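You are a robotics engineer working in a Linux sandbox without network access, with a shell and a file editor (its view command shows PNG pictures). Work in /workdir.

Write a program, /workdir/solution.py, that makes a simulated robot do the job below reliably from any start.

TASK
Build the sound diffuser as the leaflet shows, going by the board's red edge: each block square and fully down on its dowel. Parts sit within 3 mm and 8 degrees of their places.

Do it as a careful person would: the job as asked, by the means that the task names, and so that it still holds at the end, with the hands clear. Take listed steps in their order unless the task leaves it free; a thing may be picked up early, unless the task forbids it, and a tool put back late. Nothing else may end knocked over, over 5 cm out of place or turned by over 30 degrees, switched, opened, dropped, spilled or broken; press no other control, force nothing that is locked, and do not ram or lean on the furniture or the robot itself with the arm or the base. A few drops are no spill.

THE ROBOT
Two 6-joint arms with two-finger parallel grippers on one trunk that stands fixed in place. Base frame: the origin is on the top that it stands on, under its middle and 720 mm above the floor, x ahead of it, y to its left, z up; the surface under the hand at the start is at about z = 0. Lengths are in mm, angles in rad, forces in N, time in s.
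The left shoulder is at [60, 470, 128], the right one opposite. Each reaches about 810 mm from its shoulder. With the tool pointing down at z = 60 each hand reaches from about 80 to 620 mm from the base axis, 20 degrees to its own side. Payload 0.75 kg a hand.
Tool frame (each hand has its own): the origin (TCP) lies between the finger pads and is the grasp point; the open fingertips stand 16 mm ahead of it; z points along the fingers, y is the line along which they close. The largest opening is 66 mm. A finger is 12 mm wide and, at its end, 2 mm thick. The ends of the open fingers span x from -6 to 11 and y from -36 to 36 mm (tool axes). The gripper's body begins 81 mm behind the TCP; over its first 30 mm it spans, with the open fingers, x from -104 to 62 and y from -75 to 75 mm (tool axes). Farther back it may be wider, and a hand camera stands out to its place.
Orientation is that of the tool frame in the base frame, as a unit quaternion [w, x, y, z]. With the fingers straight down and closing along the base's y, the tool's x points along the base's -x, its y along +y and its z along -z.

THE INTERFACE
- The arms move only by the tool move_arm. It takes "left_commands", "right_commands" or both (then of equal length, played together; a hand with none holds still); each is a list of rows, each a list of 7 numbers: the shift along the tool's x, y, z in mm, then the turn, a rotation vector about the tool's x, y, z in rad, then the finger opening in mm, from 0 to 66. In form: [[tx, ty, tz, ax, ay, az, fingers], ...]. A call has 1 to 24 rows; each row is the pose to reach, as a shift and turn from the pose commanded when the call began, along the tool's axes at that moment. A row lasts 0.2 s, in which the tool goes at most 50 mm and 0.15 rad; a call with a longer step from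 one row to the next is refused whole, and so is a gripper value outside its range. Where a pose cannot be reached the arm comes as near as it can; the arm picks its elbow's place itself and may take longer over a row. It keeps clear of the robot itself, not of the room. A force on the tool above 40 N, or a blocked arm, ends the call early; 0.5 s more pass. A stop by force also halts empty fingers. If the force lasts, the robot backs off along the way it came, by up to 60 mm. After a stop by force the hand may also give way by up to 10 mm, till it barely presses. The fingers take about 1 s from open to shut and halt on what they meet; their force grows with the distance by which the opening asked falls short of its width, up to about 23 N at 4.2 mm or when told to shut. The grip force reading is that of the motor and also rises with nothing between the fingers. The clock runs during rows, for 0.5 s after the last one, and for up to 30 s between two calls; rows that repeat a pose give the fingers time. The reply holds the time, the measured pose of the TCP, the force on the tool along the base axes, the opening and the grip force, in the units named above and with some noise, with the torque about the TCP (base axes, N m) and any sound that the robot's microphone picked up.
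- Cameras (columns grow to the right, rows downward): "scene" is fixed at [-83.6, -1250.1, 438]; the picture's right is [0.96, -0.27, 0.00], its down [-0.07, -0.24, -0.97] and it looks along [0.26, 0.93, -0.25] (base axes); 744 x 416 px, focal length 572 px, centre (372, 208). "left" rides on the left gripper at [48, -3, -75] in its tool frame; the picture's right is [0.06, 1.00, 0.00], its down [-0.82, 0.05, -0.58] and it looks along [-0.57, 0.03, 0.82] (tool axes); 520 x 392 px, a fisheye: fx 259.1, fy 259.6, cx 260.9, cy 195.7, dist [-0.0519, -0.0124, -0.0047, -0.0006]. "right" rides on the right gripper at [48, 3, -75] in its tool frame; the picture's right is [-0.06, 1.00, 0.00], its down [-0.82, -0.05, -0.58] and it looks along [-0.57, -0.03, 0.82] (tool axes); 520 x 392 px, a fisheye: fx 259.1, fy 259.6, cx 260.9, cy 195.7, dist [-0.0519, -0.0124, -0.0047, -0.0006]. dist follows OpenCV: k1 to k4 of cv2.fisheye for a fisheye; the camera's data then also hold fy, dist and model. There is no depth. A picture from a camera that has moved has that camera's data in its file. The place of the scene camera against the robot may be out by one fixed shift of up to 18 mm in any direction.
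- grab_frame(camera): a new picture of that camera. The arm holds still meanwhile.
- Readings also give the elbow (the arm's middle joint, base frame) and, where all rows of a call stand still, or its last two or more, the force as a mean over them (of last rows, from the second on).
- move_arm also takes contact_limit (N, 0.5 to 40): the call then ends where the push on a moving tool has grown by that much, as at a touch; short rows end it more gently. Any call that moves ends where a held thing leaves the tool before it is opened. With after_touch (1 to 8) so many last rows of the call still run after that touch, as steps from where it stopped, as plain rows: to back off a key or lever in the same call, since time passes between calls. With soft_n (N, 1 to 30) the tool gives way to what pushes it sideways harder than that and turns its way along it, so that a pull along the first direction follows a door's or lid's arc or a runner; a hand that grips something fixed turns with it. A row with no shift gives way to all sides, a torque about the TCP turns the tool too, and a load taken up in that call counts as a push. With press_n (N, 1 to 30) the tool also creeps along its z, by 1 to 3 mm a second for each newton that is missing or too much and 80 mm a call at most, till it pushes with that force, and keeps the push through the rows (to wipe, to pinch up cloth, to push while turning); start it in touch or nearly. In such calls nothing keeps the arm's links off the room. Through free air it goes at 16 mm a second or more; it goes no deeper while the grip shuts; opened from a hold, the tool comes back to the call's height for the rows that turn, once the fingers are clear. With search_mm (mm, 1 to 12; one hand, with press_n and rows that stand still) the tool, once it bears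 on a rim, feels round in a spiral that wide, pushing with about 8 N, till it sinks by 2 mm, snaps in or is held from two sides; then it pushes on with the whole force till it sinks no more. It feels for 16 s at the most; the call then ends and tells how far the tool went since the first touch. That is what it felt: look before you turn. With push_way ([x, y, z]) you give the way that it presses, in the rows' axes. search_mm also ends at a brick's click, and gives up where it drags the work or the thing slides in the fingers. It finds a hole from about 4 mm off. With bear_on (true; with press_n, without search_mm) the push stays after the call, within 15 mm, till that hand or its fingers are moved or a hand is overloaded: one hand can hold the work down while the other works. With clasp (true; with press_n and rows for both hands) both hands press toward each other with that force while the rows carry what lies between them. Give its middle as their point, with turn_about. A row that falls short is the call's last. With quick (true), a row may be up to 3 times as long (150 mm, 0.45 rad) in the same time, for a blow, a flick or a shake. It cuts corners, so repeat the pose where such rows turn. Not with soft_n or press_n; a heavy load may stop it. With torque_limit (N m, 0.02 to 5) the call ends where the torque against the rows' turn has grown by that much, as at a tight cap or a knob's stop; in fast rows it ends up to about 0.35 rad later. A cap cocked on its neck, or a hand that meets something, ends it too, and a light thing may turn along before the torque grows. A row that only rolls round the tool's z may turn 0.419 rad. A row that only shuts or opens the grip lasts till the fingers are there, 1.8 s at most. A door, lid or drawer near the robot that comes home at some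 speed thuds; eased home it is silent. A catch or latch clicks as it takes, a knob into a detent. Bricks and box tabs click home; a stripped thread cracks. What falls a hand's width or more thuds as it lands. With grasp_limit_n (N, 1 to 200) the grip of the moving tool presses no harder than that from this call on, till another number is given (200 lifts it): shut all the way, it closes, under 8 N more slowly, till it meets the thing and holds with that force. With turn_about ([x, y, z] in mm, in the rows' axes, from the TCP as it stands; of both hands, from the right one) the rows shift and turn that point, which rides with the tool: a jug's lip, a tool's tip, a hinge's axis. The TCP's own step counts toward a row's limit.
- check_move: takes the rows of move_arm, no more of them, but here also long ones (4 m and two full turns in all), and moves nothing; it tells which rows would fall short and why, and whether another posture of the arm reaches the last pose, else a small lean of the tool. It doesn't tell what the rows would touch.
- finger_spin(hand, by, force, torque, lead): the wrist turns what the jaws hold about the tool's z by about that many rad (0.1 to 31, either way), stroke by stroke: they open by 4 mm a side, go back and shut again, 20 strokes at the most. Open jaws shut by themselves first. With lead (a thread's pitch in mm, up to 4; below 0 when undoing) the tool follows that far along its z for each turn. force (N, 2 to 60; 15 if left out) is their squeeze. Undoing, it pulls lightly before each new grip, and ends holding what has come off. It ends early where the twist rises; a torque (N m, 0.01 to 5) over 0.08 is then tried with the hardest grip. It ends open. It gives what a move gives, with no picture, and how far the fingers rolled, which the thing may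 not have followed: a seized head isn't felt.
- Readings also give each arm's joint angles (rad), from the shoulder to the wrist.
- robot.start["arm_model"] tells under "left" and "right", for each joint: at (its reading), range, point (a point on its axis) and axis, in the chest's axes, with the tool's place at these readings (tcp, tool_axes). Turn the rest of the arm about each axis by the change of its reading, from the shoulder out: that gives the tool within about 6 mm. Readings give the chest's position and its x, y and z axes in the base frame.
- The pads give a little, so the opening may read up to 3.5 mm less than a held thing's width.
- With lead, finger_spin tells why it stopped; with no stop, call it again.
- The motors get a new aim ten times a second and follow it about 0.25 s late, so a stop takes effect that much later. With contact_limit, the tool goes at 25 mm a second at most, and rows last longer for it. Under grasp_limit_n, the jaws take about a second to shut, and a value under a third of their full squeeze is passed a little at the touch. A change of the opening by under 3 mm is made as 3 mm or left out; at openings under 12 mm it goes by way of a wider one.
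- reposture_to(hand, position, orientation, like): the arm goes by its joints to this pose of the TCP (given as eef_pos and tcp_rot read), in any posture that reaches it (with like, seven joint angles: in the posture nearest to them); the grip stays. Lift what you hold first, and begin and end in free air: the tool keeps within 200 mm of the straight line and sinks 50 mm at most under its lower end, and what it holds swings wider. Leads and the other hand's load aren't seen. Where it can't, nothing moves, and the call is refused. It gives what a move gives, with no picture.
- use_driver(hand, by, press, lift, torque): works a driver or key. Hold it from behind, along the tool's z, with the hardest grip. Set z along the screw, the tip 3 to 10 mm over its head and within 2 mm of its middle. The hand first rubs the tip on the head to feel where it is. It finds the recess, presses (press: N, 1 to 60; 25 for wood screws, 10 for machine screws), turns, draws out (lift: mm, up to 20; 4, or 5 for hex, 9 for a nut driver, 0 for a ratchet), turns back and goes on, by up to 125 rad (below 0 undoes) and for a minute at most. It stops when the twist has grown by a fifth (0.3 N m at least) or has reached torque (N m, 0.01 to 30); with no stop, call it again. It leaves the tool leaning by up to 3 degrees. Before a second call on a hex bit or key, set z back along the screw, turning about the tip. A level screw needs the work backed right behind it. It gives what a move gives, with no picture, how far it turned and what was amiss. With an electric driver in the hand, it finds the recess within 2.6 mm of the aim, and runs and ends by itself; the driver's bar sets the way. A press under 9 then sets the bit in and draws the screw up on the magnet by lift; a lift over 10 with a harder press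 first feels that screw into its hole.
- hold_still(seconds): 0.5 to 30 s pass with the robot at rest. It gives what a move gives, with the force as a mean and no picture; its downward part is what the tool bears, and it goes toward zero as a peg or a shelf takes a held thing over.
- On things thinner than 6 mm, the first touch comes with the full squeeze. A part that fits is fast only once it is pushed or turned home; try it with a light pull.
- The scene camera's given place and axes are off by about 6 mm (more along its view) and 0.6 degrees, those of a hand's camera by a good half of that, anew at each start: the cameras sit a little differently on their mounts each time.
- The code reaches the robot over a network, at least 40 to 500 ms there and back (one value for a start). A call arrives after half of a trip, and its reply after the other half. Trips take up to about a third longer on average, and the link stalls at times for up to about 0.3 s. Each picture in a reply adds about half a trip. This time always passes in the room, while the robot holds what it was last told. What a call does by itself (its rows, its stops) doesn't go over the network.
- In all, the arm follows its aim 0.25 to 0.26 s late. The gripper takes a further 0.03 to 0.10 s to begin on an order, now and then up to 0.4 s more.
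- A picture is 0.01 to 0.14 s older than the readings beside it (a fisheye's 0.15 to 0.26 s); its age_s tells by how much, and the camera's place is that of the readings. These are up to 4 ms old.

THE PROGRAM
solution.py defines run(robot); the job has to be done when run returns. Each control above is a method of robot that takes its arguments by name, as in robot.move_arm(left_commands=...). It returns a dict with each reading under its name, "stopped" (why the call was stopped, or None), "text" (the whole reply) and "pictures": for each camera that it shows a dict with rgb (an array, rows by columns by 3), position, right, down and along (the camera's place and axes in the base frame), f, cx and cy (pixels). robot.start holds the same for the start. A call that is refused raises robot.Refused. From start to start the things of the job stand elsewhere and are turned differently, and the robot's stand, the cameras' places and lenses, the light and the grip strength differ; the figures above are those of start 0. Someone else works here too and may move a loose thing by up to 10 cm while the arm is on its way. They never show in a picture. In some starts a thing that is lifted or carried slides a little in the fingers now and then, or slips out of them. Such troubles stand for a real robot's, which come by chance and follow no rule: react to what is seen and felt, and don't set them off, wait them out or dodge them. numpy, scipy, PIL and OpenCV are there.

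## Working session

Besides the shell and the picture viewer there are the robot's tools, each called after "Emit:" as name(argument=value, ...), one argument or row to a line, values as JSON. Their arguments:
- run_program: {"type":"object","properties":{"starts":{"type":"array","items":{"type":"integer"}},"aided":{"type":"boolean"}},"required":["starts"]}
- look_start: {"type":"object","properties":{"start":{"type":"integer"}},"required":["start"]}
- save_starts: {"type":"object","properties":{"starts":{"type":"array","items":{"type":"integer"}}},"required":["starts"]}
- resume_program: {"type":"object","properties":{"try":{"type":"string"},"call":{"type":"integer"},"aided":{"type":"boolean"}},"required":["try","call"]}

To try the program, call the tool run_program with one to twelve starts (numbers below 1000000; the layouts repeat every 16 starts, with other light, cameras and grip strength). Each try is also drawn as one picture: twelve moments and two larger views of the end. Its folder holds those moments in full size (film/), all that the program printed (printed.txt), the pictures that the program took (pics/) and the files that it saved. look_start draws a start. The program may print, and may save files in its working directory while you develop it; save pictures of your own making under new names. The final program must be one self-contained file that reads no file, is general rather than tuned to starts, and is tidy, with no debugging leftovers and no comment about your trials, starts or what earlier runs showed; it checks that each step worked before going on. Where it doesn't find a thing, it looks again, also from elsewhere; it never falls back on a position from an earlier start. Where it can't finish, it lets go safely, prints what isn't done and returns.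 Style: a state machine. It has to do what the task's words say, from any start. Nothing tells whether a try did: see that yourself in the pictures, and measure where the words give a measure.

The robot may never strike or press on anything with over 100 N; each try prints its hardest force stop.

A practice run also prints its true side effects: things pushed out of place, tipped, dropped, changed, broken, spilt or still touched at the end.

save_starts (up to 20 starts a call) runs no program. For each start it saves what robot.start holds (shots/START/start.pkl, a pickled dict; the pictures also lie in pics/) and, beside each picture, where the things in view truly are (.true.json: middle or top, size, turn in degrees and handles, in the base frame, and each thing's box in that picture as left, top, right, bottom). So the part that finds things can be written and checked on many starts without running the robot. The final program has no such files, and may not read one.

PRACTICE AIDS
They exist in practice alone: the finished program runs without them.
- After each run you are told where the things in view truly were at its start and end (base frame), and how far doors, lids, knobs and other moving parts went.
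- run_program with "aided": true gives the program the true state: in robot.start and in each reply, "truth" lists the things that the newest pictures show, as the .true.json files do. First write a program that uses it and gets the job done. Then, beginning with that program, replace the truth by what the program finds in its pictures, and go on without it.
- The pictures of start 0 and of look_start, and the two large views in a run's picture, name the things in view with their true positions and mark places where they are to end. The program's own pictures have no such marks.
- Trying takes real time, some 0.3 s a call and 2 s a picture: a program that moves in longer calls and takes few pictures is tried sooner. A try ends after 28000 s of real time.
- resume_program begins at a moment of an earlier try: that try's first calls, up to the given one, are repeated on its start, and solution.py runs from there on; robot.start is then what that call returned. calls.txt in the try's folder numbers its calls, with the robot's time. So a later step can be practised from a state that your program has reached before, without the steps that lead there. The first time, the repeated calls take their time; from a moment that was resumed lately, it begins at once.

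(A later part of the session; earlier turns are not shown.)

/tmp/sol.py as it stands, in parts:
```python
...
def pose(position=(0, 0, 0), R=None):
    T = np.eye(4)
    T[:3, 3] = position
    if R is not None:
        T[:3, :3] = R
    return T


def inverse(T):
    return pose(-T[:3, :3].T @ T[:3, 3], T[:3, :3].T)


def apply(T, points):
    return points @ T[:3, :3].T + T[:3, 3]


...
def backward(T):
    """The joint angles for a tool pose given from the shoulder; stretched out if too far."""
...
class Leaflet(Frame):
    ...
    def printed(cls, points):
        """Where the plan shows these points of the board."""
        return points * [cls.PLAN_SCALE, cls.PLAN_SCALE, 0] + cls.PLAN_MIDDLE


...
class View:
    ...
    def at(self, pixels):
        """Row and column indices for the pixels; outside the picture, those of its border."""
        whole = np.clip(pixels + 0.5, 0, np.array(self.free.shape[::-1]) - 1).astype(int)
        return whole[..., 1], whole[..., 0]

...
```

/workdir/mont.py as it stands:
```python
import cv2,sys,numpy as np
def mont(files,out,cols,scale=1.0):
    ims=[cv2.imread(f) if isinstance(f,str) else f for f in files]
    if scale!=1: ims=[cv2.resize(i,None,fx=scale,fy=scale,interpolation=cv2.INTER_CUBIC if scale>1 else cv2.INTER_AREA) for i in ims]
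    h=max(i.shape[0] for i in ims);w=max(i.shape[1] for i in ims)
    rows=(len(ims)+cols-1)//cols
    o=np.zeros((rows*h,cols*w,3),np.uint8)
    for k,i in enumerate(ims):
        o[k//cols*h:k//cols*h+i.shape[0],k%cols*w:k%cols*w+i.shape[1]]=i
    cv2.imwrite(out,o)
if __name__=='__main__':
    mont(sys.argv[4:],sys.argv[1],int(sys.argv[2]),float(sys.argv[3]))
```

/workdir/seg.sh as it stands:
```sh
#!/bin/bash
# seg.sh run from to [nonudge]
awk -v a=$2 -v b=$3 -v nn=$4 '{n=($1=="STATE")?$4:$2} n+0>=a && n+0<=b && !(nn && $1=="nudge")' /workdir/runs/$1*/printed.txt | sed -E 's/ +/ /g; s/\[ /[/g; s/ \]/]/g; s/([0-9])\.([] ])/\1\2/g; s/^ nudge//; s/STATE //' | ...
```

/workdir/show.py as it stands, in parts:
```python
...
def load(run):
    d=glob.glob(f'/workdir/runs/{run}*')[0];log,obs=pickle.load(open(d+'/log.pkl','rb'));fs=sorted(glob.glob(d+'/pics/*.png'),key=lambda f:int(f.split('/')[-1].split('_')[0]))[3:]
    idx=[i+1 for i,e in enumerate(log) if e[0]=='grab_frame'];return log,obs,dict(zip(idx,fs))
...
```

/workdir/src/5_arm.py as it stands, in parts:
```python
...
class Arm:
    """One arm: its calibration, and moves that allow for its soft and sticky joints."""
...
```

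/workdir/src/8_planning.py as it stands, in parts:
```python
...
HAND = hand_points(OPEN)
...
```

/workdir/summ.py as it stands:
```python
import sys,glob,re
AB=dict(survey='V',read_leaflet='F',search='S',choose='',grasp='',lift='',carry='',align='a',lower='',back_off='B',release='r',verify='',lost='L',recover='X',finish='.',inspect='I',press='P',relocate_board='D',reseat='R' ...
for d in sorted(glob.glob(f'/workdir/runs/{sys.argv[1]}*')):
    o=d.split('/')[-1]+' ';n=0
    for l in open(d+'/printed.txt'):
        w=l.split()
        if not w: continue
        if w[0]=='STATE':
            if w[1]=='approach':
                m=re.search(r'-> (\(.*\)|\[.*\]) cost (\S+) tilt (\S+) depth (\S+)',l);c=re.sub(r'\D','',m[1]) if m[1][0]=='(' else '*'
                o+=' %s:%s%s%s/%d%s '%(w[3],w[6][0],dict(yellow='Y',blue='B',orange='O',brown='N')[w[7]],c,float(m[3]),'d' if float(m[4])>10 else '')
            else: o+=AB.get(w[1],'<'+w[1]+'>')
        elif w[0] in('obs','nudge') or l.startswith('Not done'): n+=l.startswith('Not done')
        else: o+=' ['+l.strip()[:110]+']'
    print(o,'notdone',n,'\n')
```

```bash
cd /workdir && cp -r src src_v3 && python summ.py 019
```

```text
019_start32 VF 70:lY10/0 aBar 98:rY24/0 ar 118:rY13/0 aar 140:lY32/-12 ar 160:rB04/-12d aar 183:lB00/0d aar 209:lB30/10d ar 231:rB12/0d aar 254:rB34/-28d aaBar 285:lO20/0d aaar 313:rO14/0d aaar 341:rO33/10d aaar 369:lO01/0d aaar 395:lO22/20d aaaar 434:rN02/10d aaaar 474:lN31/10d aaaar 512:rN23/-12 aaaar 551:rN11/20 aaaaarIW [END t 940.5 calls 602 placed 18 cpu 60] [SEAT [0.7 0.4 0.2 0.8]] notdone 0 

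019_start33 VF 62:rY13/0 S 68:lY10/0 ar 87:rY13/-12 ar 109:rY24/-12 aar 133:lY32/-12 aBar 163:rB04/-12d aar 189:lB30/0d ar 207:rB34/0d aar 231:rB12/10d aar 255:lB00/-12 aar 278:lO20/0d aaar 309:lO01/0d aaar 339:rO14/-12d aaar 369:lO22/-12d aaar 403:lO33/-28d aaaaBaBaBaBaBaBaBaBaBaBaBaBaB [Giving up: a block does not go onto its dowel.]W [END t 982.5 calls 559 placed 13 cpu 46] [SEAT [0.8 0.2 0.4 1.2]] notdone 5 

019_start34 VF 73:rY24/0 ar 92:rY13/0 aar 115:lY10/0 ar 133:lY32/-28 ar 153:rB34/0d aar 176:rB04/-12d aar 199:rB12/10d aar 221:lB30/-12d ar 241:lB00/-12d aar 264:rO14/0d aaar 293:lO01/10d aaar 322:lO20/10d aaaBar 358:lO22/20 aaar 386:lO*/0d ar 402:rO33/10d aaaar 438:rN02/0d aaaar 474:rN23/0 aaaar 506:rN31/20d aaaar 539:lN11/-12 aaaaarIW [END t 985.0 calls 586 placed 18 cpu 67] [SEAT [0.5 0.3 0.2 1.4]] notdone 0 

019_start35 VF 62:lY10/-12 S 67:lY10/0 ar 88:rY13/0 ar 111:rY24/0 aar 138:lY32/-12 aBar 165:rB04/-12d aar 189:lB00/-12d aar 214:lB30/0d ar 234:rB12/10d aar 259:rB34/10d aar 282:lO20/0d aaar 313:rO14/0d aaar 347:lO01/10d aaar 377:lO22/-12d aaar 407:lO33/-28d aaaaBaBar 472:rN02/10d aaaar 509:lN31/10d aaaar 545:rN23/10 aaaar 579:rN11/20 aaaaaBarIW [END t 1004.1 calls 642 placed 18 cpu 59] [SEAT [0.8 0.3 0.2 2.2]] notdone 0 

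019_start36 VF 62:lY13/0 ar 82:lY10/-12 ar 101:rY24/0 aar 125:lY32/0 ar 143:lB00/0d aaBaBar 181:rB04/-12d aar 204:lB30/0d ar 222:lB12/0d aar 244:rB34/10d aar 268:lO20/0d aaar 296:lO01/0d aaar 323:rO14/10d aaar 355:lO22/-12d aaar 385:lO33/20  [!! 394 stopped stopped in row 6 (left hand): the held thing left the tool; the commanded pose is now the measu]XLS 400:lO33/20 aaaar 434:lN11/0d aaaar 468:rN02/20d aaaaar 507:rN23/20 aaaar 540:rN*/0d ar 559:lN31/10d aaaarIW [END t 905.8 calls 601 placed 18 cpu 62] [SEAT [0.5 0.3 0.2 1.8]] notdone 0 

019_start37 VF 62:rY24/-12 ar 79:rY13/0 aar 100:lY10/0 ar 118:rY32/10 ar 138:rB04/-12d aar 160:rB12/0d aar 181:lB00/0d aar 202:lB30/10d ar 220:rB34/-12d aar 247:lO01/10d aaar 276:rO33/0d aaar 305:lO20/0d aaar 334:rO14/-28d aaar 365:lO*/0d ar 383:rO22/10d aaaar 420:rN02/0d aaaar 456:rN23/0 aaaar 488:rN31/20d aaaar 527:lN11/-12 aaaaarIW [END t 994.7 calls 577 placed 18 cpu 53] [SEAT [0.6 0.2 0.2 1.1]] notdone 0 

019_start38 VF 63:lY10/-12 ar 80:lY32/0 ar 97:rY24/10 aBar 128:rY13/-12 aar 152:lB12/0d aar 175:lB00/-12d aar 198:lB30/0d ar 215:rB04/0d aar 240:lB34/10d aar 263:lO20/0d aaar 289:lO22/0d aaar 317:lO01/0d aaar 344:lO33/-12d aaaar 377:rO14/10d aaar 408:lN11/0d aaaar 444:rN*/10d ar 462:lN31/10d  [!! 473 stopped stopped in row 7 (left hand): the held thing left the tool; the commanded pose is now the measu]XLS 479:lN31/10d aaaar 510:rN02/28d aaaaar 555:rN23/-28 aaaarIW [END t 1081.5 calls 604 placed 18 cpu 58] [SEAT [0.6 0.3 0.2 2.2]] notdone 0 

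019_start39 VF 62:lY10/-12 ar 80:rY13/0 ar 98:rY24/0 aar 120:lY32/0 ar 138:rB04/0d aar 162:lB00/-12d aar 185:lB12/0d aar 207:lB30/0d ar 226:rB34/-12d aar 250:lO20/0d aaar 278:lO01/0d aaar 305:lO22/-12d aaar 335:rO14/0d aaar 364:lO33/-12d aaaar 401:lN11/0d aaaar 431:rN02/20d aaaaar 474:rN23/20 aaaar 510:rN*/0d ar 527:lN31/10d aaaarIW [END t 1140.2 calls 567 placed 18 cpu 59] [SEAT [0.5 0.3 0.2 1.6]] notdone 0 

019_start40 VF 62:lY10/0 S 69:lY10/0 ar 90:rY24/-12 ar 109:lY32/-28 aBaBar 147:rY13/-28  [!! 150 right hand out of reach, approached as far as the arm can row 15 (row 15: the arm would meet the robot']X 152:rY13/-28  [!! 153 right hand out of reach, approached as far as the arm can row 14 (row 14: the arm would meet the robot']X 155:rY13/-28  [!! 156 right hand out of reach, approached as far as the arm can row 5 (row 5: the arm would meet the robot's ]X 158:rY*/-12  [!! 159 right hand out of reach, approached as far as the arm can row 15 (row 15: the arm would meet the robot']X 161:rY*/-12  [!! 162 right hand out of reach, approached as far as the arm can row 14 (row 14: the arm would meet the robot']X 164:rY*/-12  [!! 165 right hand out of reach, approached as far as the arm can row 4 (row 4: the arm would meet the robot's ]X 167:rY*/-28  [!! 169 right hand out of reach, approached as far as the arm can row 5 (row 5: the arm would meet the robot's ]X 171:rY*/-28  [!! 172 right hand out of reach, approached as far as the arm can row 15 (row 15: the arm would meet the robot']X [Giving up: a block cannot be moved.]W [END t 319.8 calls 176 placed 3 cpu 35] [SEAT [0.3 0.1 0.1 4.9]] notdone 15 

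019_start42 VF 62:lY10/0 ar 80:rY13/0 ar 100:rY24/0 aar 121:lY32/-12 aBar 149:rB04/-12d aar 173:lB00/0d aar 196:rB34/0d aar 219:rB12/10d aar 242:lB30/10d ar 264:lO20/0d aaaBar 299:lO01/0d aaar 325:rO14/-12d aaar 356:lO22/-12d aaar 389:lO33/-28d aaaaBaBaBar 449:rN02/10d aaaar 483:lN31/10d aaaar 520:rN23/-12 aaaar 554:rN11/20 aaaaarIW [END t 946.0 calls 604 placed 18 cpu 59] [SEAT [0.7 0.2 0.2 3.1]] notdone 0 

019_start46 VF 62:rY24/0 ar 84:lY10/0 ar 104:rY13/10 aar 129:lY32/-12 ar 150:rB04/0d aar 173:lB30/0d ar [NOT SEATED] 194:lB00/0d aar 217:rB34/10d aar 240:rB12/20d aar 266:lO20/0d aaar 293:lO01/10d aaar 320:rO14/10d aaar 350:lO22/-12d aaar 381:lO*/20d ar 403:rO33/10d aaaar 439:rN02/10d aaaar 476:lN31/10d aaaar 518:rN23/-12 aaaar 553:rN11/20 aaaaarIW [END t 1049.2 calls 601 placed 18 cpu 59] [SEAT [0.6 0.2 0.2 1.9]] notdone 0 

019_start47 VF 62:lY10/0 ar 80:rY24/0 ar 98:rY13/0 aar 119:lY32/-12 ar 139:rB04/-12d S 145:rB04/-12d aar 167:lB00/0d aar 189:rB34/0d aar 212:rB12/10d aar 235:lB30/0d ar 254:lO20/0d aaar 284:rO14/0d aaar 317:lO01/0d aaar 345:lO22/-12d aaar 376:lO33/-28d aaaar 416:rN02/10d aaaar 452:lN31/10d aaaar 493:rN23/10 aaaar 527:rN11/20 aaaaarIW [END t 932.2 calls 577 placed 18 cpu 53] [SEAT [0.7 0.2 0.2 0.9]] notdone 0 
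```

```bash
cd /workdir && ./seg.sh 019_start33 403 470 ; python show.py 019_start33 RO 432 444
```

```text
 obs 403 all 0.91 board 0.90 block 0.90/68 seating [0.2 -0.4 0.2 0.4] bd [347.8 -2.6 -0.9]
choose call 403 t 738.1 
approach call 403 t 738.1 left orange at [577.8 279.1 0] -> (3, 3) cost 4.6 tilt -28 depth 15
 obs 407 all 0.87 board 0.77 block 0.98/48 at [576.7 278.6 0] bd [347.9 -2.7 -0.9]
 obs 409 all 0.96 board 0.76 block 0.98/64 at [576.9 278.6 0] bd [347.9 -2.7 -0.9]
grasp call 409 t 755.0 
 411 s 65.0 was [-0.8 0.3 5.4] now [0.1 0.2 1.1 -0.2 -0 0.4] dq [-1 6 3 -0 -11 -1] bias [1 -4 1 -3 -2 -1] F [0 -0 2]
lift call 412 t 761.2 
 obs 414 all 0.99 board 0.90 block 0.98/51 inhand [0 0.2 0.4 0 -0.2 0.1] err [171.4 322.7 9.3 0.5 0.2 9] bd [347.9 -2.7 -0.9]
carry call 414 t 763.2 
align call 416 t 770.8 
 obs 417 all 0.95 board 0.95 block 0.96/50 inhand [-0.1 0.2 0.5 -0 -0.3 0.1] err [1.9 -1.9 93.7 0.4 0 -0.3] bd [347.9 -2.7 -0.9]
 418 s 102.8 was [0.4 -0.4 8.7] now [-1.3 0.3 -1.4 0.3 -0 -0.6] dq [-0 -19 70 -7 -48 22] bias [-1 4 -4 2 -2 -1] F [9 -11 1]
 419 s 102.8 was [-1.3 0.3 -1.4] now [-1.2 0.4 -1.1 0.2 -0.1 -0.7] dq [0 -4 6 -1 -4 3] bias [-2 2 0 3 -4 -0] F [-1 1 -2]
 420 s 102.8 was [-1.2 0.4 -1.1] now [0.7 -1.6 3.2 -0.3 -0.4 -0.6] dq [1 3 -17 -1 3 -2] bias [-3 4 -7 3 -1 -2] F [-5 5 -3]
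 421 s 102.8 was [0.7 -1.6 3.2] now [0.8 0.9 -0.2 0.1 -0.2 -0.6] dq [2 -1 11 0 -1 3] bias [-2 3 -5 3 -1 -1] F [8 -10 2]
 422 s 102.8 was [0.8 0.9 -0.2] now [0.4 1.1 -1.8 0.2 -0.1 -0.6] dq [-0 -1 6 -1 -3 1] bias [-1 3 -2 3 -2 -0] F [2 -2 -3]
 423 s 102.8 was [0.4 1.1 -1.8] now [0.5 0.1 -0 -0 -0.2 -0.6] dq [-0 0 -5 -1 1 -1] bias [0 3 -2 1 -2 1] F [-1 2 -2]
lower call 423 t 779.5 
 424 z 93.8 was [0.5 0.1 9] now [0.8 0.3 -0.2 0.2 0 -0.2] dq [-0 2 26 1 -24 0] bias [1 5 -5 1 -2 1] F [9 -11 1]
 425 z 87.3 was [0.8 -1.2 6.3] now [-0.2 -0.8 -0.6 0.4 0.1 -0] dq [-2 -5 32 0 -24 3] bias [-0 8 -10 3 1 -2] F [10 -11 0]
 426 z 80.8 was [-0.2 -0.8 5.9] now [-1.7 -0.7 0.1 0.2 0.1 -0.7] dq [0 -6 30 -10 -22 21] bias [-1 7 -8 2 -0 -1] F [8 -10 1]
align call 426 t 783.9 
 obs 427 all 0.94 board 0.92 block 0.98/44 inhand [-0.1 0.2 0.5 -0.1 -0.4 0.1] err [0.1 -0.9 62.9 0.3 0.1 -0.8] bd [347.8 -2.7 -0.9]
 428 s 77.8 was [-1.4 -0.9 2.9] now [-0.5 -0.2 0.5 0 0.1 -0.7] dq [3 -6 21 -6 -17 7] bias [-1 6 -6 1 -3 -0] F [7 -10 1]
lower call 428 t 785.8 
 429 z 68.8 was [-0.5 -0.2 9.5] now [-0.9 0.6 -0.6 0.2 0.1 -0.7] dq [-0 -1 35 -3 -30 11] bias [-1 5 -4 1 -3 -1] F [6 -8 1]
 430 z 62.3 was [-0.9 0.6 5.9] now [-0.9 1 -1 0.1 -0 -0.7] dq [0 -2 28 -4 -25 11] bias [-1 4 -2 2 -3 -1] F [8 -10 1]
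 431 z 55.8 was [-0.9 1 5.5] now [-0.5 1 -2 -0 -0.1 -0.6] dq [1 1 24 -4 -26 9] bias [-1 4 -1 1 -3 0] F [5 -8 -1]
align call 431 t 790.4 
 obs 432 all 0.95 board 0.94 block 0.98/50 inhand [-0.1 0.2 0.6 -0.1 -0.5 0.2] err [1.3 1.2 35.4 0.2 -0.1 -0.7] bd [347.8 -2.6 -0.9]
 433 s 52.8 was [-0.2 1.2 0.4] now [0.1 0.5 0.2 -0.1 -0.3 -0.6] dq [-0 -3 9 -2 -11 3] bias [-1 3 1 2 -5 -1] F [5 -7 -1]
lower call 433 t 792.3 
 434 z 43.8 was [0.1 0.5 9.2] now [-0.4 0.7 -1 -0.2 -0.3 -0.6] dq [-0 -0 35 -7 -35 15] bias [-1 3 2 2 -6 -1] F [4 -6 -0]
 435 z 38.3 was [1.1 0.7 4.5] now [0.4 0.8 -0.5 -0.2 -0.3 -0.5] dq [-1 0 16 -2 -16 2] bias [-0 3 3 1 -6 0] F [5 -7 0]
align call 435 t 795.4 
 obs 436 all 0.94 board 0.93 block 0.98/50 inhand [-0.2 0.3 0.5 -0.1 -0.7 0.2] err [0.6 1.1 19.5 0.1 -0.3 -0.6] bd [347.8 -2.6 -0.9]
 437 s 35.3 was [0.6 1.1 2] now [0.4 0.4 1.5 -0.2 -0.4 -0.3] dq [-1 -5 12 -2 -14 -0] bias [0 1 5 0 -7 0] F [5 -5 0]
lower call 437 t 797.3 
 438 z 26.3 was [0.4 0.4 10.5] now [-0.2 0.3 0.1 -0.5 -0.5 -0.4] dq [1 1 35 -12 -38 20] bias [1 1 3 0 -5 -0] F [4 -4 1]
 439 z 17.3 was [0 0 9.1] now [0.4 -1.9 8.5 -1.5 -0.6 0.1] dq [1 -9 24 -13 -31 6] bias [1 -4 1 -2 -4 -5] F [3 -4 10]
 440 z 17.3 was [0 0 8.5] now [0.1 -0.5 8.3 -1.7 -0.6 0.1] dq [0 0 1 -3 -3 2] bias [2 -10 -2 -4 1 -5] F [-4 5 8]
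back_off call 440 t 802.2 
 441 s 42.3 was [-1.2 -2 -16.7] now [-0.4 -1.6 -4.5 0.9 -0.2 -1] dq [-6 38 -124 44 122 -41] bias [-0 -8 2 -3 -6 1] F [-7 8 -2]
 442 s 42.3 was [-0.4 -1.6 -4.5] now [-1.2 0.6 -4.7 1.2 0.7 -0.6] dq [4 3 -6 -5 15 -7] bias [-1 -3 -1 -2 -2 3] F [2 -3 -3]
 443 s 42.3 was [-1.2 0.6 -4.7] now [0.2 0.3 -4.3 0.3 0.2 0.3] dq [1 -17 35 -4 -36 -2] bias [-1 3 -6 -1 1 2] F [8 -9 -1]
 444 s 42.3 was [0.2 0.3 -4.3] now [-0.4 0.5 -3.6 0.3 0.5 0.5] dq [0 -1 0 -1 2 -6] bias [-1 5 -6 -1 0 3] F [2 -1 -3]
 445 s 42.3 was [-0.4 0.5 -3.6] now [-0.3 0.7 -0.3 0.5 0.5 0.6] dq [-1 0 -12 5 13 -8] bias [-1 5 -6 -0 1 2] F [0 1 -3]
align call 445 t 810.1 
 obs 446 all 0.93 board 0.92 block 0.98/50 inhand [0.5 0.3 0.6 -0.1 -1.1 0.2] err [1.5 0.5 24.2 0.9 0.5 0.5] bd [347.7 -2.5 -0.9]
 447 s 35.3 was [1.5 0.5 6.7] now [0 -0.1 0.2 0.5 0.5 1] dq [-2 -6 36 -6 -36 2] bias [-1 7 -8 -1 2 2] F [8 -10 0]
lower call 447 t 812.2 
 448 z 26.3 was [0 -0.1 9.2] now [-0.3 -1.4 4.9 -0.2 0.2 1.3] dq [-1 -9 35 -10 -39 11] bias [-1 3 -8 -3 -0 -0] F [7 -10 2]
 449 z 26.3 was [-0.3 -1.4 4.9] now [-0 -1.9 0.3 -0.7 -0.2 0.8] dq [1 -2 21 -10 -24 23] bias [-2 2 -6 -4 -6 0] F [8 -10 2]
 450 z 17.3 was [0 0 9.3] now [0.3 -0.5 7.7 -1.4 -0.2 1.4] dq [2 -7 23 -11 -26 3] bias [-1 -2 -11 -5 0 -7] F [2 -4 8]
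 451 z 17.3 was [0 0 7.7] now [0.5 -1.1 7.6 -2 -0.3 1.8] dq [1 -6 14 -7 -19 3] bias [0 -6 -12 -8 4 -9] F [2 -2 13]
back_off call 451 t 818.6 
 452 s 42.3 was [-0.7 -3.5 -17.4] now [0.3 0.7 -7.7 1.5 -0.2 -1.4] dq [-2 44 -133 47 146 -6] bias [-2 -2 -8 -3 -2 -6] F [-5 6 -1]
 453 s 42.3 was [0.3 0.7 -7.7] now [-0.7 0.3 -7.2 0.8 0.6 -0.4] dq [4 -6 14 -15 -11 -9] bias [-2 2 -6 -3 -4 0] F [9 -11 -1]
 454 s 42.3 was [-0.7 0.3 -7.2] now [-1.3 1.1 -3.4 0.9 0.7 0] dq [-1 -7 1 3 5 -12] bias [-3 5 -6 -2 -2 3] F [6 -10 -1]
 455 s 42.3 was [-1.3 1.1 -3.4] now [0.6 0.3 2.1 0.5 0.5 -0] dq [2 -2 -14 -1 9 0] bias [-2 4 -8 -2 -0 3] F [-5 4 -2]
align call 455 t 825.4 
 obs 456 all 0.94 board 0.93 block 0.96/50 inhand [0.4 0.3 0.6 -0.2 -1.3 0.2] err [2.4 0.8 26.5 0.8 0.6 -0.2] bd [347.7 -2.5 -0.9]
 457 s 35.3 was [2.4 0.8 9] now [-0.2 0.4 -0.7 0.8 0.7 0.3] dq [-5 -2 36 -2 -35 -1] bias [-2 3 -5 -3 -2 3] F [7 -10 -1]
lower call 457 t 827.5 
 458 z 26.3 was [-0.2 0.4 8.3] now [-0.1 -1.1 4.3 -0.1 0.2 0.7] dq [-1 -12 40 -11 -46 11] bias [-2 -3 -0 -5 -8 4] F [7 -9 3]
 459 z 26.3 was [-0.1 -1.1 4.3] now [-0.1 -1.6 0.8 -0.4 -0 0.2] dq [1 1 12 -8 -14 19] bias [-3 -3 -2 -5 -9 4] F [4 -7 2]
 460 z 17.3 was [0 0 9.8] now [0.2 -0.5 7.6 -1.2 0.2 0.9] dq [3 -7 26 -16 -29 3] bias [-1 -6 -6 -8 -4 -2] F [2 -3 11]
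 461 z 17.3 was [0 0 7.6] now [0.6 -1 7.3 -1.7 0 1.3] dq [-0 -5 13 -5 -18 2] bias [-1 -12 -7 -11 -2 -4] F [2 -2 14]
back_off call 461 t 833.9 
 462 s 42.3 was [-0.8 -3.1 -17.7] now [-1.9 0.3 -8.9 1.7 0.1 -1.2] dq [-8 36 -115 52 128 -20] bias [-4 -6 -4 -7 -6 -0] F [-7 8 -1]
 463 s 42.3 was [-1.9 0.3 -8.9] now [-0.3 1.2 -8.6 1.3 0.7 -0.2] dq [7 -1 3 -10 -3 -9] bias [-4 2 -7 -3 -3 -2] F [7 -10 -1]
 464 s 42.3 was [-0.3 1.2 -8.6] now [-0 1.6 -3.8 -0 0.2 0.5] dq [2 -32 48 -11 -41 6] bias [-4 4 -6 -1 -2 -3] F [8 -10 -2]
 465 s 42.3 was [-0 1.6 -3.8] now [2 0.1 2.3 -0.5 -0.1 0.7] dq [0 -3 -12 3 4 -5] bias [-3 2 -6 -1 -4 -2] F [-3 3 -3]
align call 465 t 840.8 
 obs 466 all 0.96 board 0.95 block 0.96/50 inhand [0.2 0.3 0.5 -0.2 -1.3 0.2] err [3.7 0.8 26.6 -0.2 -0.1 0.6] bd [347.6 -2.6 -0.9]
 467 s 35.3 was [3.7 0.8 9.1] now [1 1.7 -2.3 -0.1 0.1 1.3] dq [-4 -3 43 -3 -40 -0] bias [-1 4 -5 -1 -5 -3] F [8 -9 -1]
 468 s 35.3 was [1 1.7 -2.3] now [-0.3 0.5 1.3 -0.4 -0.2 -0.4] dq [0 -2 -8 -9 12 29] bias [-1 3 -7 1 -3 -6] F [-6 6 -2]
lower call 468 t 844.4 
 469 z 26.3 was [-0.3 0.5 10.3] now [0.4 -0.5 1.6 -0.9 -0.6 -0.2] dq [-0 1 30 -9 -39 15] bias [-2 4 -10 2 -1 -7] F [1 -3 2]
 470 z 17.3 was [0 0 10.6] now [0.1 -1.8 9.2 -2.1 -0.5 0.8] dq [2 -12 34 -20 -41 4] bias [-1 -2 -12 -2 1 -12] F [3 -3 11]
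```

View /workdir/v/a.png

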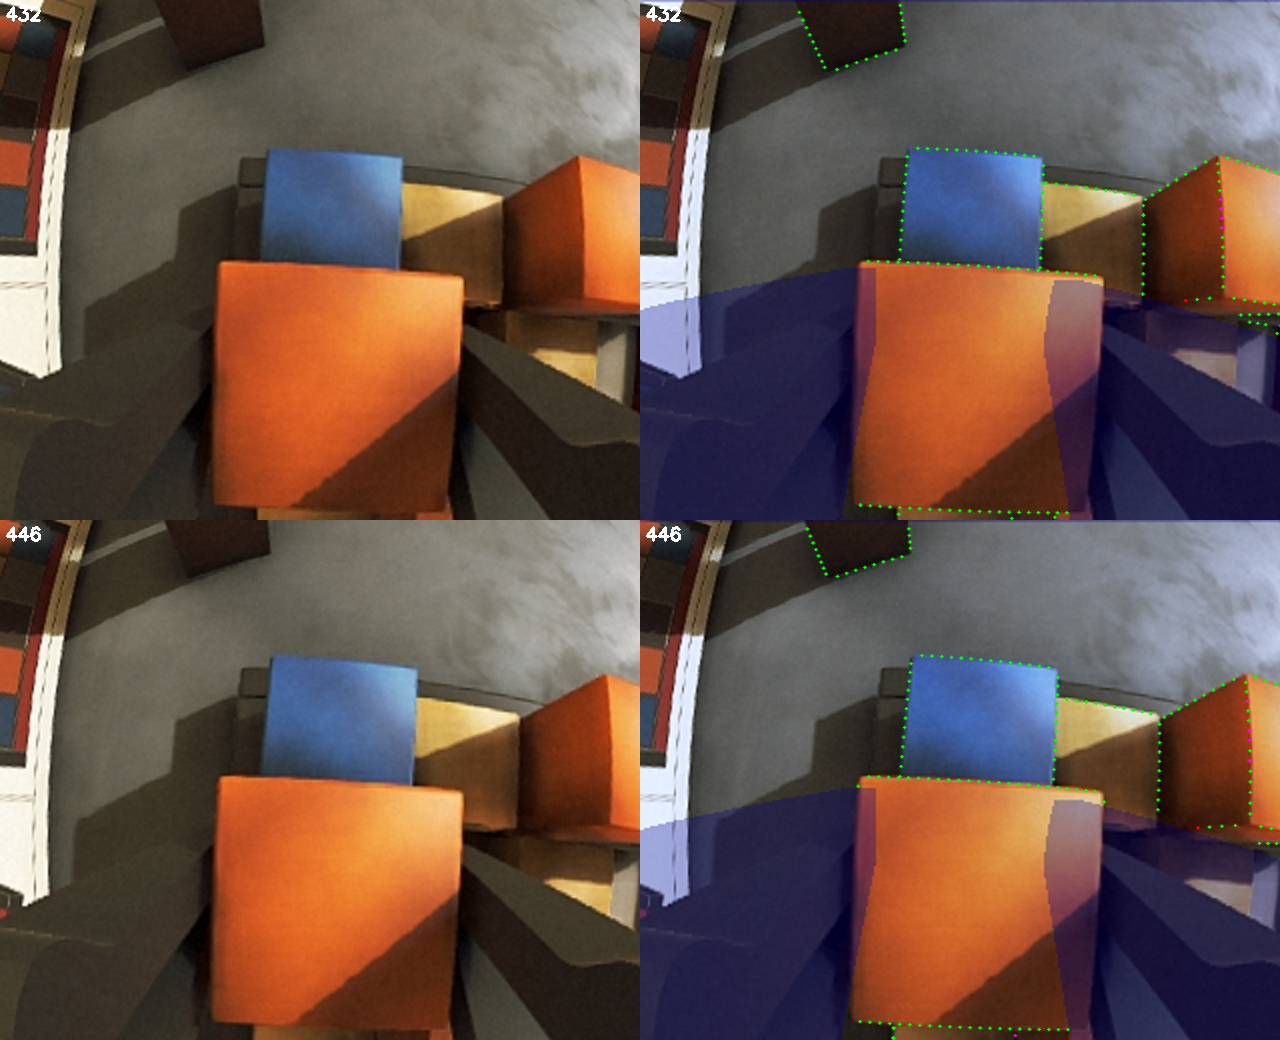

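```bash
cd /workdir && cat > bo.py <<'E'
import glob,re,sys
for d in sorted(sum((glob.glob(f'/workdir/runs/{a}*') for a in sys.argv[1:]),[])):
    L=[re.sub(r' +',' ',l.strip()).replace('[ ','[').replace(' ]',']') for l in open(d+'/printed.txt')]
    for i,l in enumerate(L):
        if l.startswith('STATE approach'): ap=re.sub(r'.*t [\d.]+ (\w)\w+ (\w+) at.*-> (.*) cost \S+',r'\1 \2 \3',l);k=0
        if l.startswith('STATE lower'): lo=i
        if l.startswith('STATE back_off'):
            k+=1
            if k>3: continue
            o=''
            for m in L[lo+1:i]:
                g=re.match(r'nudge (\d+) z (\S+) was \[(.*?)\] now \[(.*?)\].*F \[(.*)\]',m)
                if g: n=list(map(float,g[4].split()));o+=' | h%.1f xy %.1f %.1f r %.1f %.1f %.1f Fz%s'%(float(g[2])-17.8+n[2],n[0],n[1],*n[3:],g[5].split()[-1])
            print(d[-2:],L[lo].split()[3],ap.replace('tilt ','').replace('depth ','d'),o)
E
python bo.py 016 017 019
```

```text
18 336 l orange (0, 1) 10 d15  | h12.5 xy -0.0 -0.7 r 0.3 0.5 -0.4 Fz4. | h12.4 xy 0.0 -0.7 r 0.3 0.5 -0.5 Fz2.
18 445 r orange (3, 3) 10 d15  | h53.6 xy 0.9 0.0 r 0.3 -0.5 -0.7 Fz2. | h53.5 xy 1.1 0.3 r 0.2 -0.7 -0.7 Fz2.
19 208 l blue (0, 0) 0 d15  | h15.3 xy 0.6 -2.8 r -0.8 -0.0 -0.1 Fz15. | h15.3 xy 0.6 -2.9 r -1.3 -0.2 -0.1 Fz16.
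19 235 r blue (1, 2) 10 d15  | h29.5 xy 0.8 1.9 r 0.6 -0.2 -0.3 Fz8. | h29.5 xy 0.4 1.5 r 0.5 -0.2 0.3 Fz4.
20 202 l blue (0, 0) 0 d15  | h15.2 xy 1.3 -2.5 r -0.5 -0.5 0.2 Fz14. | h15.2 xy 1.4 -2.5 r -0.7 -0.7 0.2 Fz16.
23 202 l blue (3, 0) 0 d15  | h12.4 xy 0.5 0.0 r -0.0 -0.3 0.7 Fz8. | h12.0 xy 0.5 0.4 r 0.1 -0.3 0.8 Fz13.
23 313 l orange (0, 1) 0 d15  | h15.1 xy 1.2 -2.0 r 0.1 0.1 0.1 Fz12. | h15.1 xy 1.6 -2.7 r -0.6 -0.3 0.1 Fz16.
23 377 r orange (1, 4) 0 d15  | h29.4 xy 0.5 0.3 r 0.2 -0.1 1.3 Fz11. | h29.3 xy 0.6 0.8 r 0.4 -0.1 1.3 Fz11.
23 424 l orange (3, 3) -12 d15  | h13.2 xy -0.2 -0.2 r 0.1 -0.4 1.3 Fz4. | h12.8 xy -0.0 0.0 r -0.1 -0.6 1.5 Fz5.
23 595 l brown (3, 1) 10 d15  | h15.2 xy 2.0 -2.2 r -0.8 -1.3 1.1 Fz9. | h15.2 xy 2.1 -2.8 r -1.3 -1.6 1.3 Fz11.
25 281 l orange (2, 0) 0 d15  | h30.4 xy 0.8 0.2 r -0.2 -0.2 -0.4 Fz10. | h29.8 xy 1.8 -0.0 r -0.3 -0.5 -0.4 Fz12.
25 447 r orange (3, 3) 10 d15  | h29.4 xy 1.2 2.1 r 0.1 -0.6 0.7 Fz8. | h29.3 xy 1.2 2.1 r 0.4 -0.7 0.9 Fz8.
26 328 r orange (1, 4) -12 d15  | h29.0 xy 0.7 0.7 r -0.0 -0.3 0.4 Fz7. | h28.9 xy 1.1 0.9 r 0.3 -0.4 0.4 Fz9.
26 333 r orange (1, 4) -12 d15  | h28.9 xy 0.0 0.5 r 0.3 -0.0 -0.1 Fz10. | h28.8 xy 0.6 0.9 r 0.5 -0.3 -0.1 Fz11.
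26 339 r orange (1, 4) -12 d15  | h28.9 xy -0.2 0.2 r 0.2 0.2 -0.0 Fz9. | h28.7 xy 0.8 1.3 r 0.6 -0.1 -0.1 Fz12.
27 77 l yellow (1, 0) -12 d6  | h14.9 xy 1.9 -1.7 r -0.4 -0.1 -0.6 Fz12. | h14.8 xy 1.9 -1.9 r -0.6 -0.4 -0.7 Fz17.
27 85 l yellow (1, 0) -12 d6  | h14.9 xy 1.5 -2.5 r -1.3 -1.1 -0.3 Fz13. | h14.9 xy 1.7 -2.6 r -1.7 -1.3 -0.3 Fz16.
27 461 l brown (1, 1) 0 d15  | h14.9 xy 1.7 -2.4 r -1.1 -0.4 -0.5 Fz10. | h15.0 xy 1.7 -2.2 r -1.5 -0.8 -0.6 Fz12.
27 494 r brown (0, 2) 20 d15  | h80.0 xy -0.3 0.6 r 0.8 0.2 0.1 Fz5. | h79.9 xy -0.2 1.0 r 1.1 0.1 0.1 Fz5.
28 325 r orange (1, 4) 10 d15  | h29.9 xy 1.1 1.1 r 0.3 0.4 -0.0 Fz8. | h29.8 xy 1.4 1.2 r 0.4 0.2 -0.0 Fz10.
28 332 r orange (1, 4) 10 d15  | h29.3 xy -0.2 1.5 r 0.4 0.1 0.7 Fz5. | h29.3 xy 0.1 1.6 r 0.6 -0.1 0.8 Fz7.
28 337 r orange (1, 4) 10 d15  | h29.3 xy 0.4 0.6 r 0.5 -0.1 0.6 Fz9. | h29.2 xy 0.6 0.8 r 0.9 -0.2 0.8 Fz8.
29 227 l blue (1, 2) 0 d15  | h29.6 xy 1.4 -1.3 r -0.2 -0.1 -0.2 Fz10. | h29.5 xy 1.3 -1.2 r -0.4 -0.3 -0.2 Fz8.
29 234 l blue (1, 2) 0 d15  | h29.4 xy 0.3 -1.5 r -0.7 -0.5 -0.2 Fz7. | h29.3 xy 0.3 -1.7 r -1.0 -0.5 -0.4 Fz9.
29 372 r orange (1, 4) 10 d15  | h29.7 xy 0.3 0.5 r 0.5 -0.2 0.7 Fz5. | h29.6 xy 0.4 1.0 r 0.8 -0.3 0.6 Fz6.
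29 478 r brown (0, 2) 28 d15  | h80.1 xy -0.1 1.0 r 0.5 0.0 0.8 Fz3. | h80.0 xy -0.0 1.0 r 0.7 0.0 0.7 Fz4.
29 486 r brown (0, 2) 28 d15  | h79.8 xy -0.5 0.1 r -0.1 -0.2 -0.7 Fz2. | h78.1 xy -0.0 0.6 r 0.0 -0.3 -0.7 Fz1.
32 83 l yellow (1, 0) 0 d6  | h15.1 xy 1.0 -2.5 r -0.5 -0.4 0.2 Fz12. | h15.2 xy 1.1 -2.6 r -1.1 -0.8 0.1 Fz15.
32 273 r blue (3, 4) -28 d15  | h13.5 xy 2.5 3.0 r 0.7 -0.9 0.2 Fz10. | h13.5 xy 2.5 3.1 r 1.0 -1.1 0.3 Fz10.
33 151 l yellow (3, 2) -12 d6  | h12.0 xy -0.1 -0.5 r 0.2 -0.1 0.3 Fz6. | h11.8 xy -0.2 -0.4 r 0.2 -0.1 0.3 Fz3.
33 437 l orange (3, 3) -28 d15  | h8.6 xy -0.2 0.3 r -0.5 -0.5 -0.4 Fz1. | h8.0 xy 0.4 -1.9 r -1.5 -0.6 0.1 Fz10. | h7.8 xy 0.1 -0.5 r -1.7 -0.6 0.1 Fz8.
33 447 l orange (3, 3) -28 d15  | h13.4 xy -0.3 -1.4 r -0.2 0.2 1.3 Fz2. | h8.8 xy -0.0 -1.9 r -0.7 -0.2 0.8 Fz2. | h7.2 xy 0.3 -0.5 r -1.4 -0.2 1.4 Fz8. | h7.1 xy 0.5 -1.1 r -2.0 -0.3 1.8 Fz13.
33 457 l orange (3, 3) -28 d15  | h12.8 xy -0.1 -1.1 r -0.1 0.2 0.7 Fz3. | h9.3 xy -0.1 -1.6 r -0.4 -0.0 0.2 Fz2. | h7.1 xy 0.2 -0.5 r -1.2 0.2 0.9 Fz11. | h6.8 xy 0.6 -1.0 r -1.7 0.0 1.3 Fz14.
34 343 l orange (2, 0) 10 d15  | h15.3 xy 0.9 -2.4 r -1.0 -0.9 -0.1 Fz9. | h15.0 xy 1.8 -3.0 r -1.4 -1.2 -0.2 Fz12.
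35 155 l yellow (3, 2) -12 d6  | h11.5 xy -0.3 -0.3 r 0.2 -0.5 0.4 Fz8. | h11.0 xy -0.2 -0.1 r 0.2 -0.5 0.4 Fz8.
35 448 l orange (3, 3) -28 d15  | h9.1 xy -0.2 -0.5 r -1.1 -0.7 0.1 Fz6. | h8.1 xy 1.0 -2.9 r -2.3 -1.0 1.0 Fz10. | h7.2 xy 0.3 -2.4 r -2.9 -1.2 1.2 Fz13.
35 461 l orange (3, 3) -28 d15  | h13.9 xy 1.5 -1.1 r -0.5 -0.5 0.4 Fz5. | h13.7 xy 1.6 -2.2 r -0.8 -0.5 0.3 Fz6.
35 622 r brown (1, 1) 20 d6  | h12.4 xy 0.1 1.2 r 0.8 -0.4 0.6 Fz3. | h12.2 xy 0.1 1.5 r 1.0 -0.3 0.6 Fz5.
36 162 l blue (0, 0) 0 d15  | h13.0 xy 0.4 0.3 r 0.8 0.8 0.5 Fz7. | h12.5 xy 0.3 0.4 r 0.4 0.6 0.5 Fz15.
36 170 l blue (0, 0) 0 d15  | h15.4 xy 1.4 -2.8 r -2.2 -1.4 -0.1 Fz14. | h15.3 xy 1.5 -3.1 r -2.6 -1.8 -0.1 Fz18.
38 112 r yellow (2, 4) 10 d6  | h12.1 xy 0.1 0.4 r 0.2 -0.4 -0.2 Fz8. | h12.0 xy 0.1 0.3 r 0.2 -0.4 -0.3 Fz10.
40 125 l yellow (3, 2) -28 d6  | h12.6 xy 0.9 0.2 r 0.6 0.3 0.5 Fz3. | h12.5 xy 0.9 0.2 r 0.3 0.0 0.7 Fz5.
40 132 l yellow (3, 2) -28 d6  | h12.7 xy 0.8 -0.8 r -0.2 -0.2 0.6 Fz5. | h11.0 xy 0.5 -0.7 r -0.3 -0.3 0.8 Fz6.
42 136 l yellow (3, 2) -12 d6  | h13.2 xy 0.8 -1.5 r 0.0 -0.6 0.5 Fz7. | h11.5 xy 0.1 -0.5 r 0.2 -0.6 0.4 Fz6.
42 288 l orange (2, 0) 0 d15  | h14.9 xy 2.4 -2.2 r -0.3 -0.2 -0.2 Fz8. | h14.7 xy 2.3 -2.2 r -0.9 -0.6 -0.1 Fz10.
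42 419 l orange (3, 3) -28 d15  | h8.7 xy 0.5 0.5 r -0.3 -0.2 -0.5 Fz5. | h8.1 xy 0.6 -2.3 r -1.2 -0.7 -0.1 Fz9. | h7.9 xy 0.2 -1.5 r -1.7 -1.0 -0.3 Fz11.
42 429 l orange (3, 3) -28 d15  | h9.7 xy 0.3 -0.9 r -0.6 0.2 -0.1 Fz1. | h7.7 xy 0.7 -1.8 r -1.8 -0.0 0.4 Fz9. | h6.6 xy 0.6 -2.5 r -2.5 -0.2 0.8 Fz12.
42 438 l orange (3, 3) -28 d15  | h10.6 xy 0.2 -1.2 r -0.9 -0.5 0.3 Fz0. | h10.6 xy 0.3 -1.1 r -1.0 -0.7 -0.2 Fz1.
```

```bash
cd /workdir && export OMP_NUM_THREADS=1 && cat > t37.py <<'E'
from lab import *
log=pickle.load(open('runs/019_start40/log.pkl','rb'))[0];a=Arm(None,'right')
for i in range(146,176):
    n,k,r=log[i]
    if n=='grab_frame' or 'left_commands' in k: continue
    T=pose(r['right_eef_pos'],Rotation.from_quat(np.roll(r['right_tcp_rot'],-1)).as_matrix());P=apply(T,HAND)-[60,-470,0];d=np.hypot(*P.T[:2]);q=backward(inverse(a.shoulder)@T)
    print(i+1,n[:4],len(k.get('right_commands',[])),T[:3,3].round(),q,'own %.0f'%d.min(),P[d.argmin()].round(),HAND[d.argmin()],[v[:8]+v[-32:] for x,v in r.items() if 'reach' in x])
E
python t37.py; ./seg.sh 019_start40 109 150 1
```

```text
150 move 17 [ 176. -406.  101.] [ 0.2  -0.35  2.46  0.2   1.49  0.39] own 100 [ 96.  28. 120.] [ 18. -40. -12.] ['row 15 (dy; short by 6.0 mm and 0.0 rad)']
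151 move 7 [ 172. -406.  159.] [ 0.2  -0.46  2.33  0.21  1.71  0.44] own 96 [ 92.  28. 178.] [ 18. -40. -12.] []
152 repo 0 [ 172. -406.  158.] [ 0.2  -0.46  2.33  0.21  1.71  0.44] own 96 [ 92.  28. 178.] [ 18. -40. -12.] []
153 move 17 [ 178. -405.  100.] [ 0.77 -0.31  2.43 -0.18  1.5  -0.31] own 104 [ 91.  50. 182.] [ 62.  18. -60.] ['row 14 (; short by 2.0 mm and 0.105 rad)']
154 move 7 [ 178. -403.  162.] [ 0.78 -0.41  2.29 -0.18  1.74 -0.35] own 104 [ 90.  51. 244.] [ 62.  18. -60.] []
155 repo 0 [ 178. -404.  161.] [ 0.78 -0.41  2.29 -0.18  1.74 -0.34] own 104 [ 90.  51. 244.] [ 62.  18. -60.] []
156 move 6 [ 179. -405.  101.] [ 0.83 -0.33  2.45 -0.22  1.49 -0.39] own 103 [ 78.  66. 120.] [ 18.  40. -12.] ['row 5 (r; short by 7.0 mm and 0.017 rad)']
157 move 7 [ 179. -405.  160.] [ 0.83 -0.43  2.31 -0.22  1.72 -0.44] own 102 [ 78.  66. 179.] [ 18.  40. -12.] []
158 repo 0 [ 179. -405.  159.] [ 0.83 -0.43  2.31 -0.22  1.72 -0.45] own 102 [ 77.  66. 179.] [ 18.  40. -12.] []
159 move 17 [ 178. -406.   99.] [ 0.35 -0.55  2.53  0.1   1.34  0.5 ] own 87 [ 67.  56. 170.] [ 62. -18. -60.] ['row 15 (; short by 2.0 mm and 0.052 rad)']
160 move 7 [ 179. -406.  159.] [ 0.34 -0.62  2.37  0.1   1.58  0.53] own 88 [ 68.  56. 231.] [ 62. -18. -60.] []
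161 repo 0 [ 178. -406.  159.] [ 0.34 -0.62  2.37  0.1   1.58  0.53] own 88 [ 68.  56. 230.] [ 62. -18. -60.] []
162 move 17 [ 178. -406.  100.] [ 0.65 -0.55  2.53 -0.11  1.35 -0.43] own 85 [ 80.  29. 172.] [ 62.  18. -60.] ['row 14 (; short by 5.0 mm and 0.122 rad)']
163 move 7 [ 177. -405.  160.] [ 0.67 -0.62  2.37 -0.11  1.59 -0.44] own 84 [ 78.  30. 231.] [ 62.  18. -60.] []
164 repo 0 [ 176. -405.  160.] [ 0.67 -0.62  2.37 -0.11  1.59 -0.44] own 84 [ 78.  30. 231.] [ 62.  18. -60.] []
165 move 6 [ 180. -405.  101.] [ 0.68 -0.55  2.53 -0.13  1.35 -0.55] own 85 [ 50.  69. 168.] [ 30.  68. -62.] ['row 4 (r; short by 4.0 mm and 0.017 rad)']
166 move 7 [ 178. -405.  163.] [ 0.69 -0.62  2.36 -0.13  1.6  -0.59] own 84 [ 48.  69. 230.] [ 30.  68. -62.] []
167 repo 0 [ 178. -405.  163.] [ 0.69 -0.62  2.36 -0.13  1.6  -0.59] own 84 [ 48.  69. 230.] [ 30.  68. -62.] []
168 move 24 [ 180. -406.  220.] [ 0.19 -0.48  2.13  0.22  1.92  0.49] own 103 [ 99.  28. 239.] [ 18. -40. -12.] []
169 move 6 [ 179. -406.  101.] [ 0.18 -0.35  2.45  0.21  1.48  0.39] own 102 [ 98.  28. 120.] [ 18. -40. -12.] ['row 5 (rdy; short by 8.0 mm and 0.0 rad)']
170 move 7 [ 179. -406.  162.] [ 0.18 -0.44  2.31  0.21  1.72  0.45] own 102 [101.  13. 220.] [ 30. -54. -50.] []
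171 repo 0 [ 178. -406.  161.] [ 0.18 -0.44  2.31  0.21  1.72  0.45] own 102 [101.  13. 220.] [ 30. -54. -50.] []
172 move 18 [ 180. -406.  100.] [ 0.77 -0.33  2.44 -0.19  1.48 -0.33] own 103 [ 92.  47. 181.] [ 62.  18. -60.] ['row 15 (y; short by 3.0 mm and 0.07 rad)']
173 move 7 [ 179. -405.  160.] [ 0.77 -0.43  2.3  -0.19  1.72 -0.38] own 103 [ 92.  47. 242.] [ 62.  18. -60.] []
174 repo 0 [ 179. -405.  160.] [ 0.77 -0.43  2.3  -0.19  1.72 -0.38] own 103 [ 92.  47. 242.] [ 62.  18. -60.] []
175 move 2 [ 179. -406.  160.] [ 0.77 -0.43  2.3  -0.19  1.71 -0.38] own 103 [ 92.  47. 242.] [ 62.  18. -60.] []
176 move 16 [ 293. -331.  227.] [ 0.55 -0.29  1.88 -0.02  1.55  0.01] own 210 [179. 108. 287.] [ 62.   0. -60.] []
 obs 109 all 0.84 board 0.74 block 0.97/63 seating [0.1 -0.8 0.3 -0.2] bd [347 -48.5 -0.2]
choose call 109 t 189.8 
approach call 109 t 189.8 left yellow at [271.1 488.7 -0] -> (3, 2) cost 3.9 tilt -28 depth 6
 obs 112 all 0.98 board 0.00 block 0.98/50 at [270.8 488.1 -0] bd [347 -48.5 -0.2]
 obs 114 all 0.99 board 0.00 block 0.99/69 at [271.2 488 -0] bd [347 -48.5 -0.2]
grasp call 114 t 197.5 
lift call 117 t 202.7 
 obs 119 all 0.98 board 0.00 block 0.98/49 inhand [-0.4 0.2 -1.1 -0.1 -0.6 0] err [-135.4 536.7 14.3 0.6 -0.7 -119.3] bd [347 -48.5 -0.2]
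carry call 119 t 204.4 
align call 121 t 213.1 
 obs 122 all 0.83 board 0.80 block 0.94/48 inhand [-0.5 0.1 -0.9 -0.1 -0.6 0.1] err [3.4 -1.3 31.8 -0.9 -0.7 0.1] bd [346.9 -48.4 -0.2]
lower call 125 t 217.2 
back_off call 127 t 219.6 
align call 128 t 221.2 
 obs 129 all 0.82 board 0.79 block 0.94/49 inhand [-0.5 0.1 -0.9 -0.1 -0.5 0.1] err [-0 -0.6 23.9 0.7 0.3 -0.2] bd [346.6 -48.3 -0.1]
lower call 132 t 224.6 
back_off call 134 t 226.9 
align call 135 t 228.7 
 obs 136 all 0.83 board 0.80 block 0.92/49 inhand [0.1 0.1 -1.2 -0 -0.6 0.1] err [0.8 -3.2 27.8 0.3 -0 -0.7] bd [345.9 -47.5 0.3]
lower call 142 t 235.0 
release call 144 t 238.0 
verify call 146 t 246.2 
 obs 147 all 0.88 board 0.86 block 0.98/61 seating [0.3 -0.4 0 -4.9] bd [346.7 -46.7 0.9]
choose call 147 t 246.2 
approach call 147 t 246.2 right yellow at [176.9 -404.2 -0] -> (1, 3) cost 4.9 tilt -28 depth 6
 !! 150 right hand out of reach, approached as far as the arm can row 15 (row 15: the arm would meet the robot's body; short by 6.0 mm and 0.0 rad)
recover call 150 t 257.6 
```

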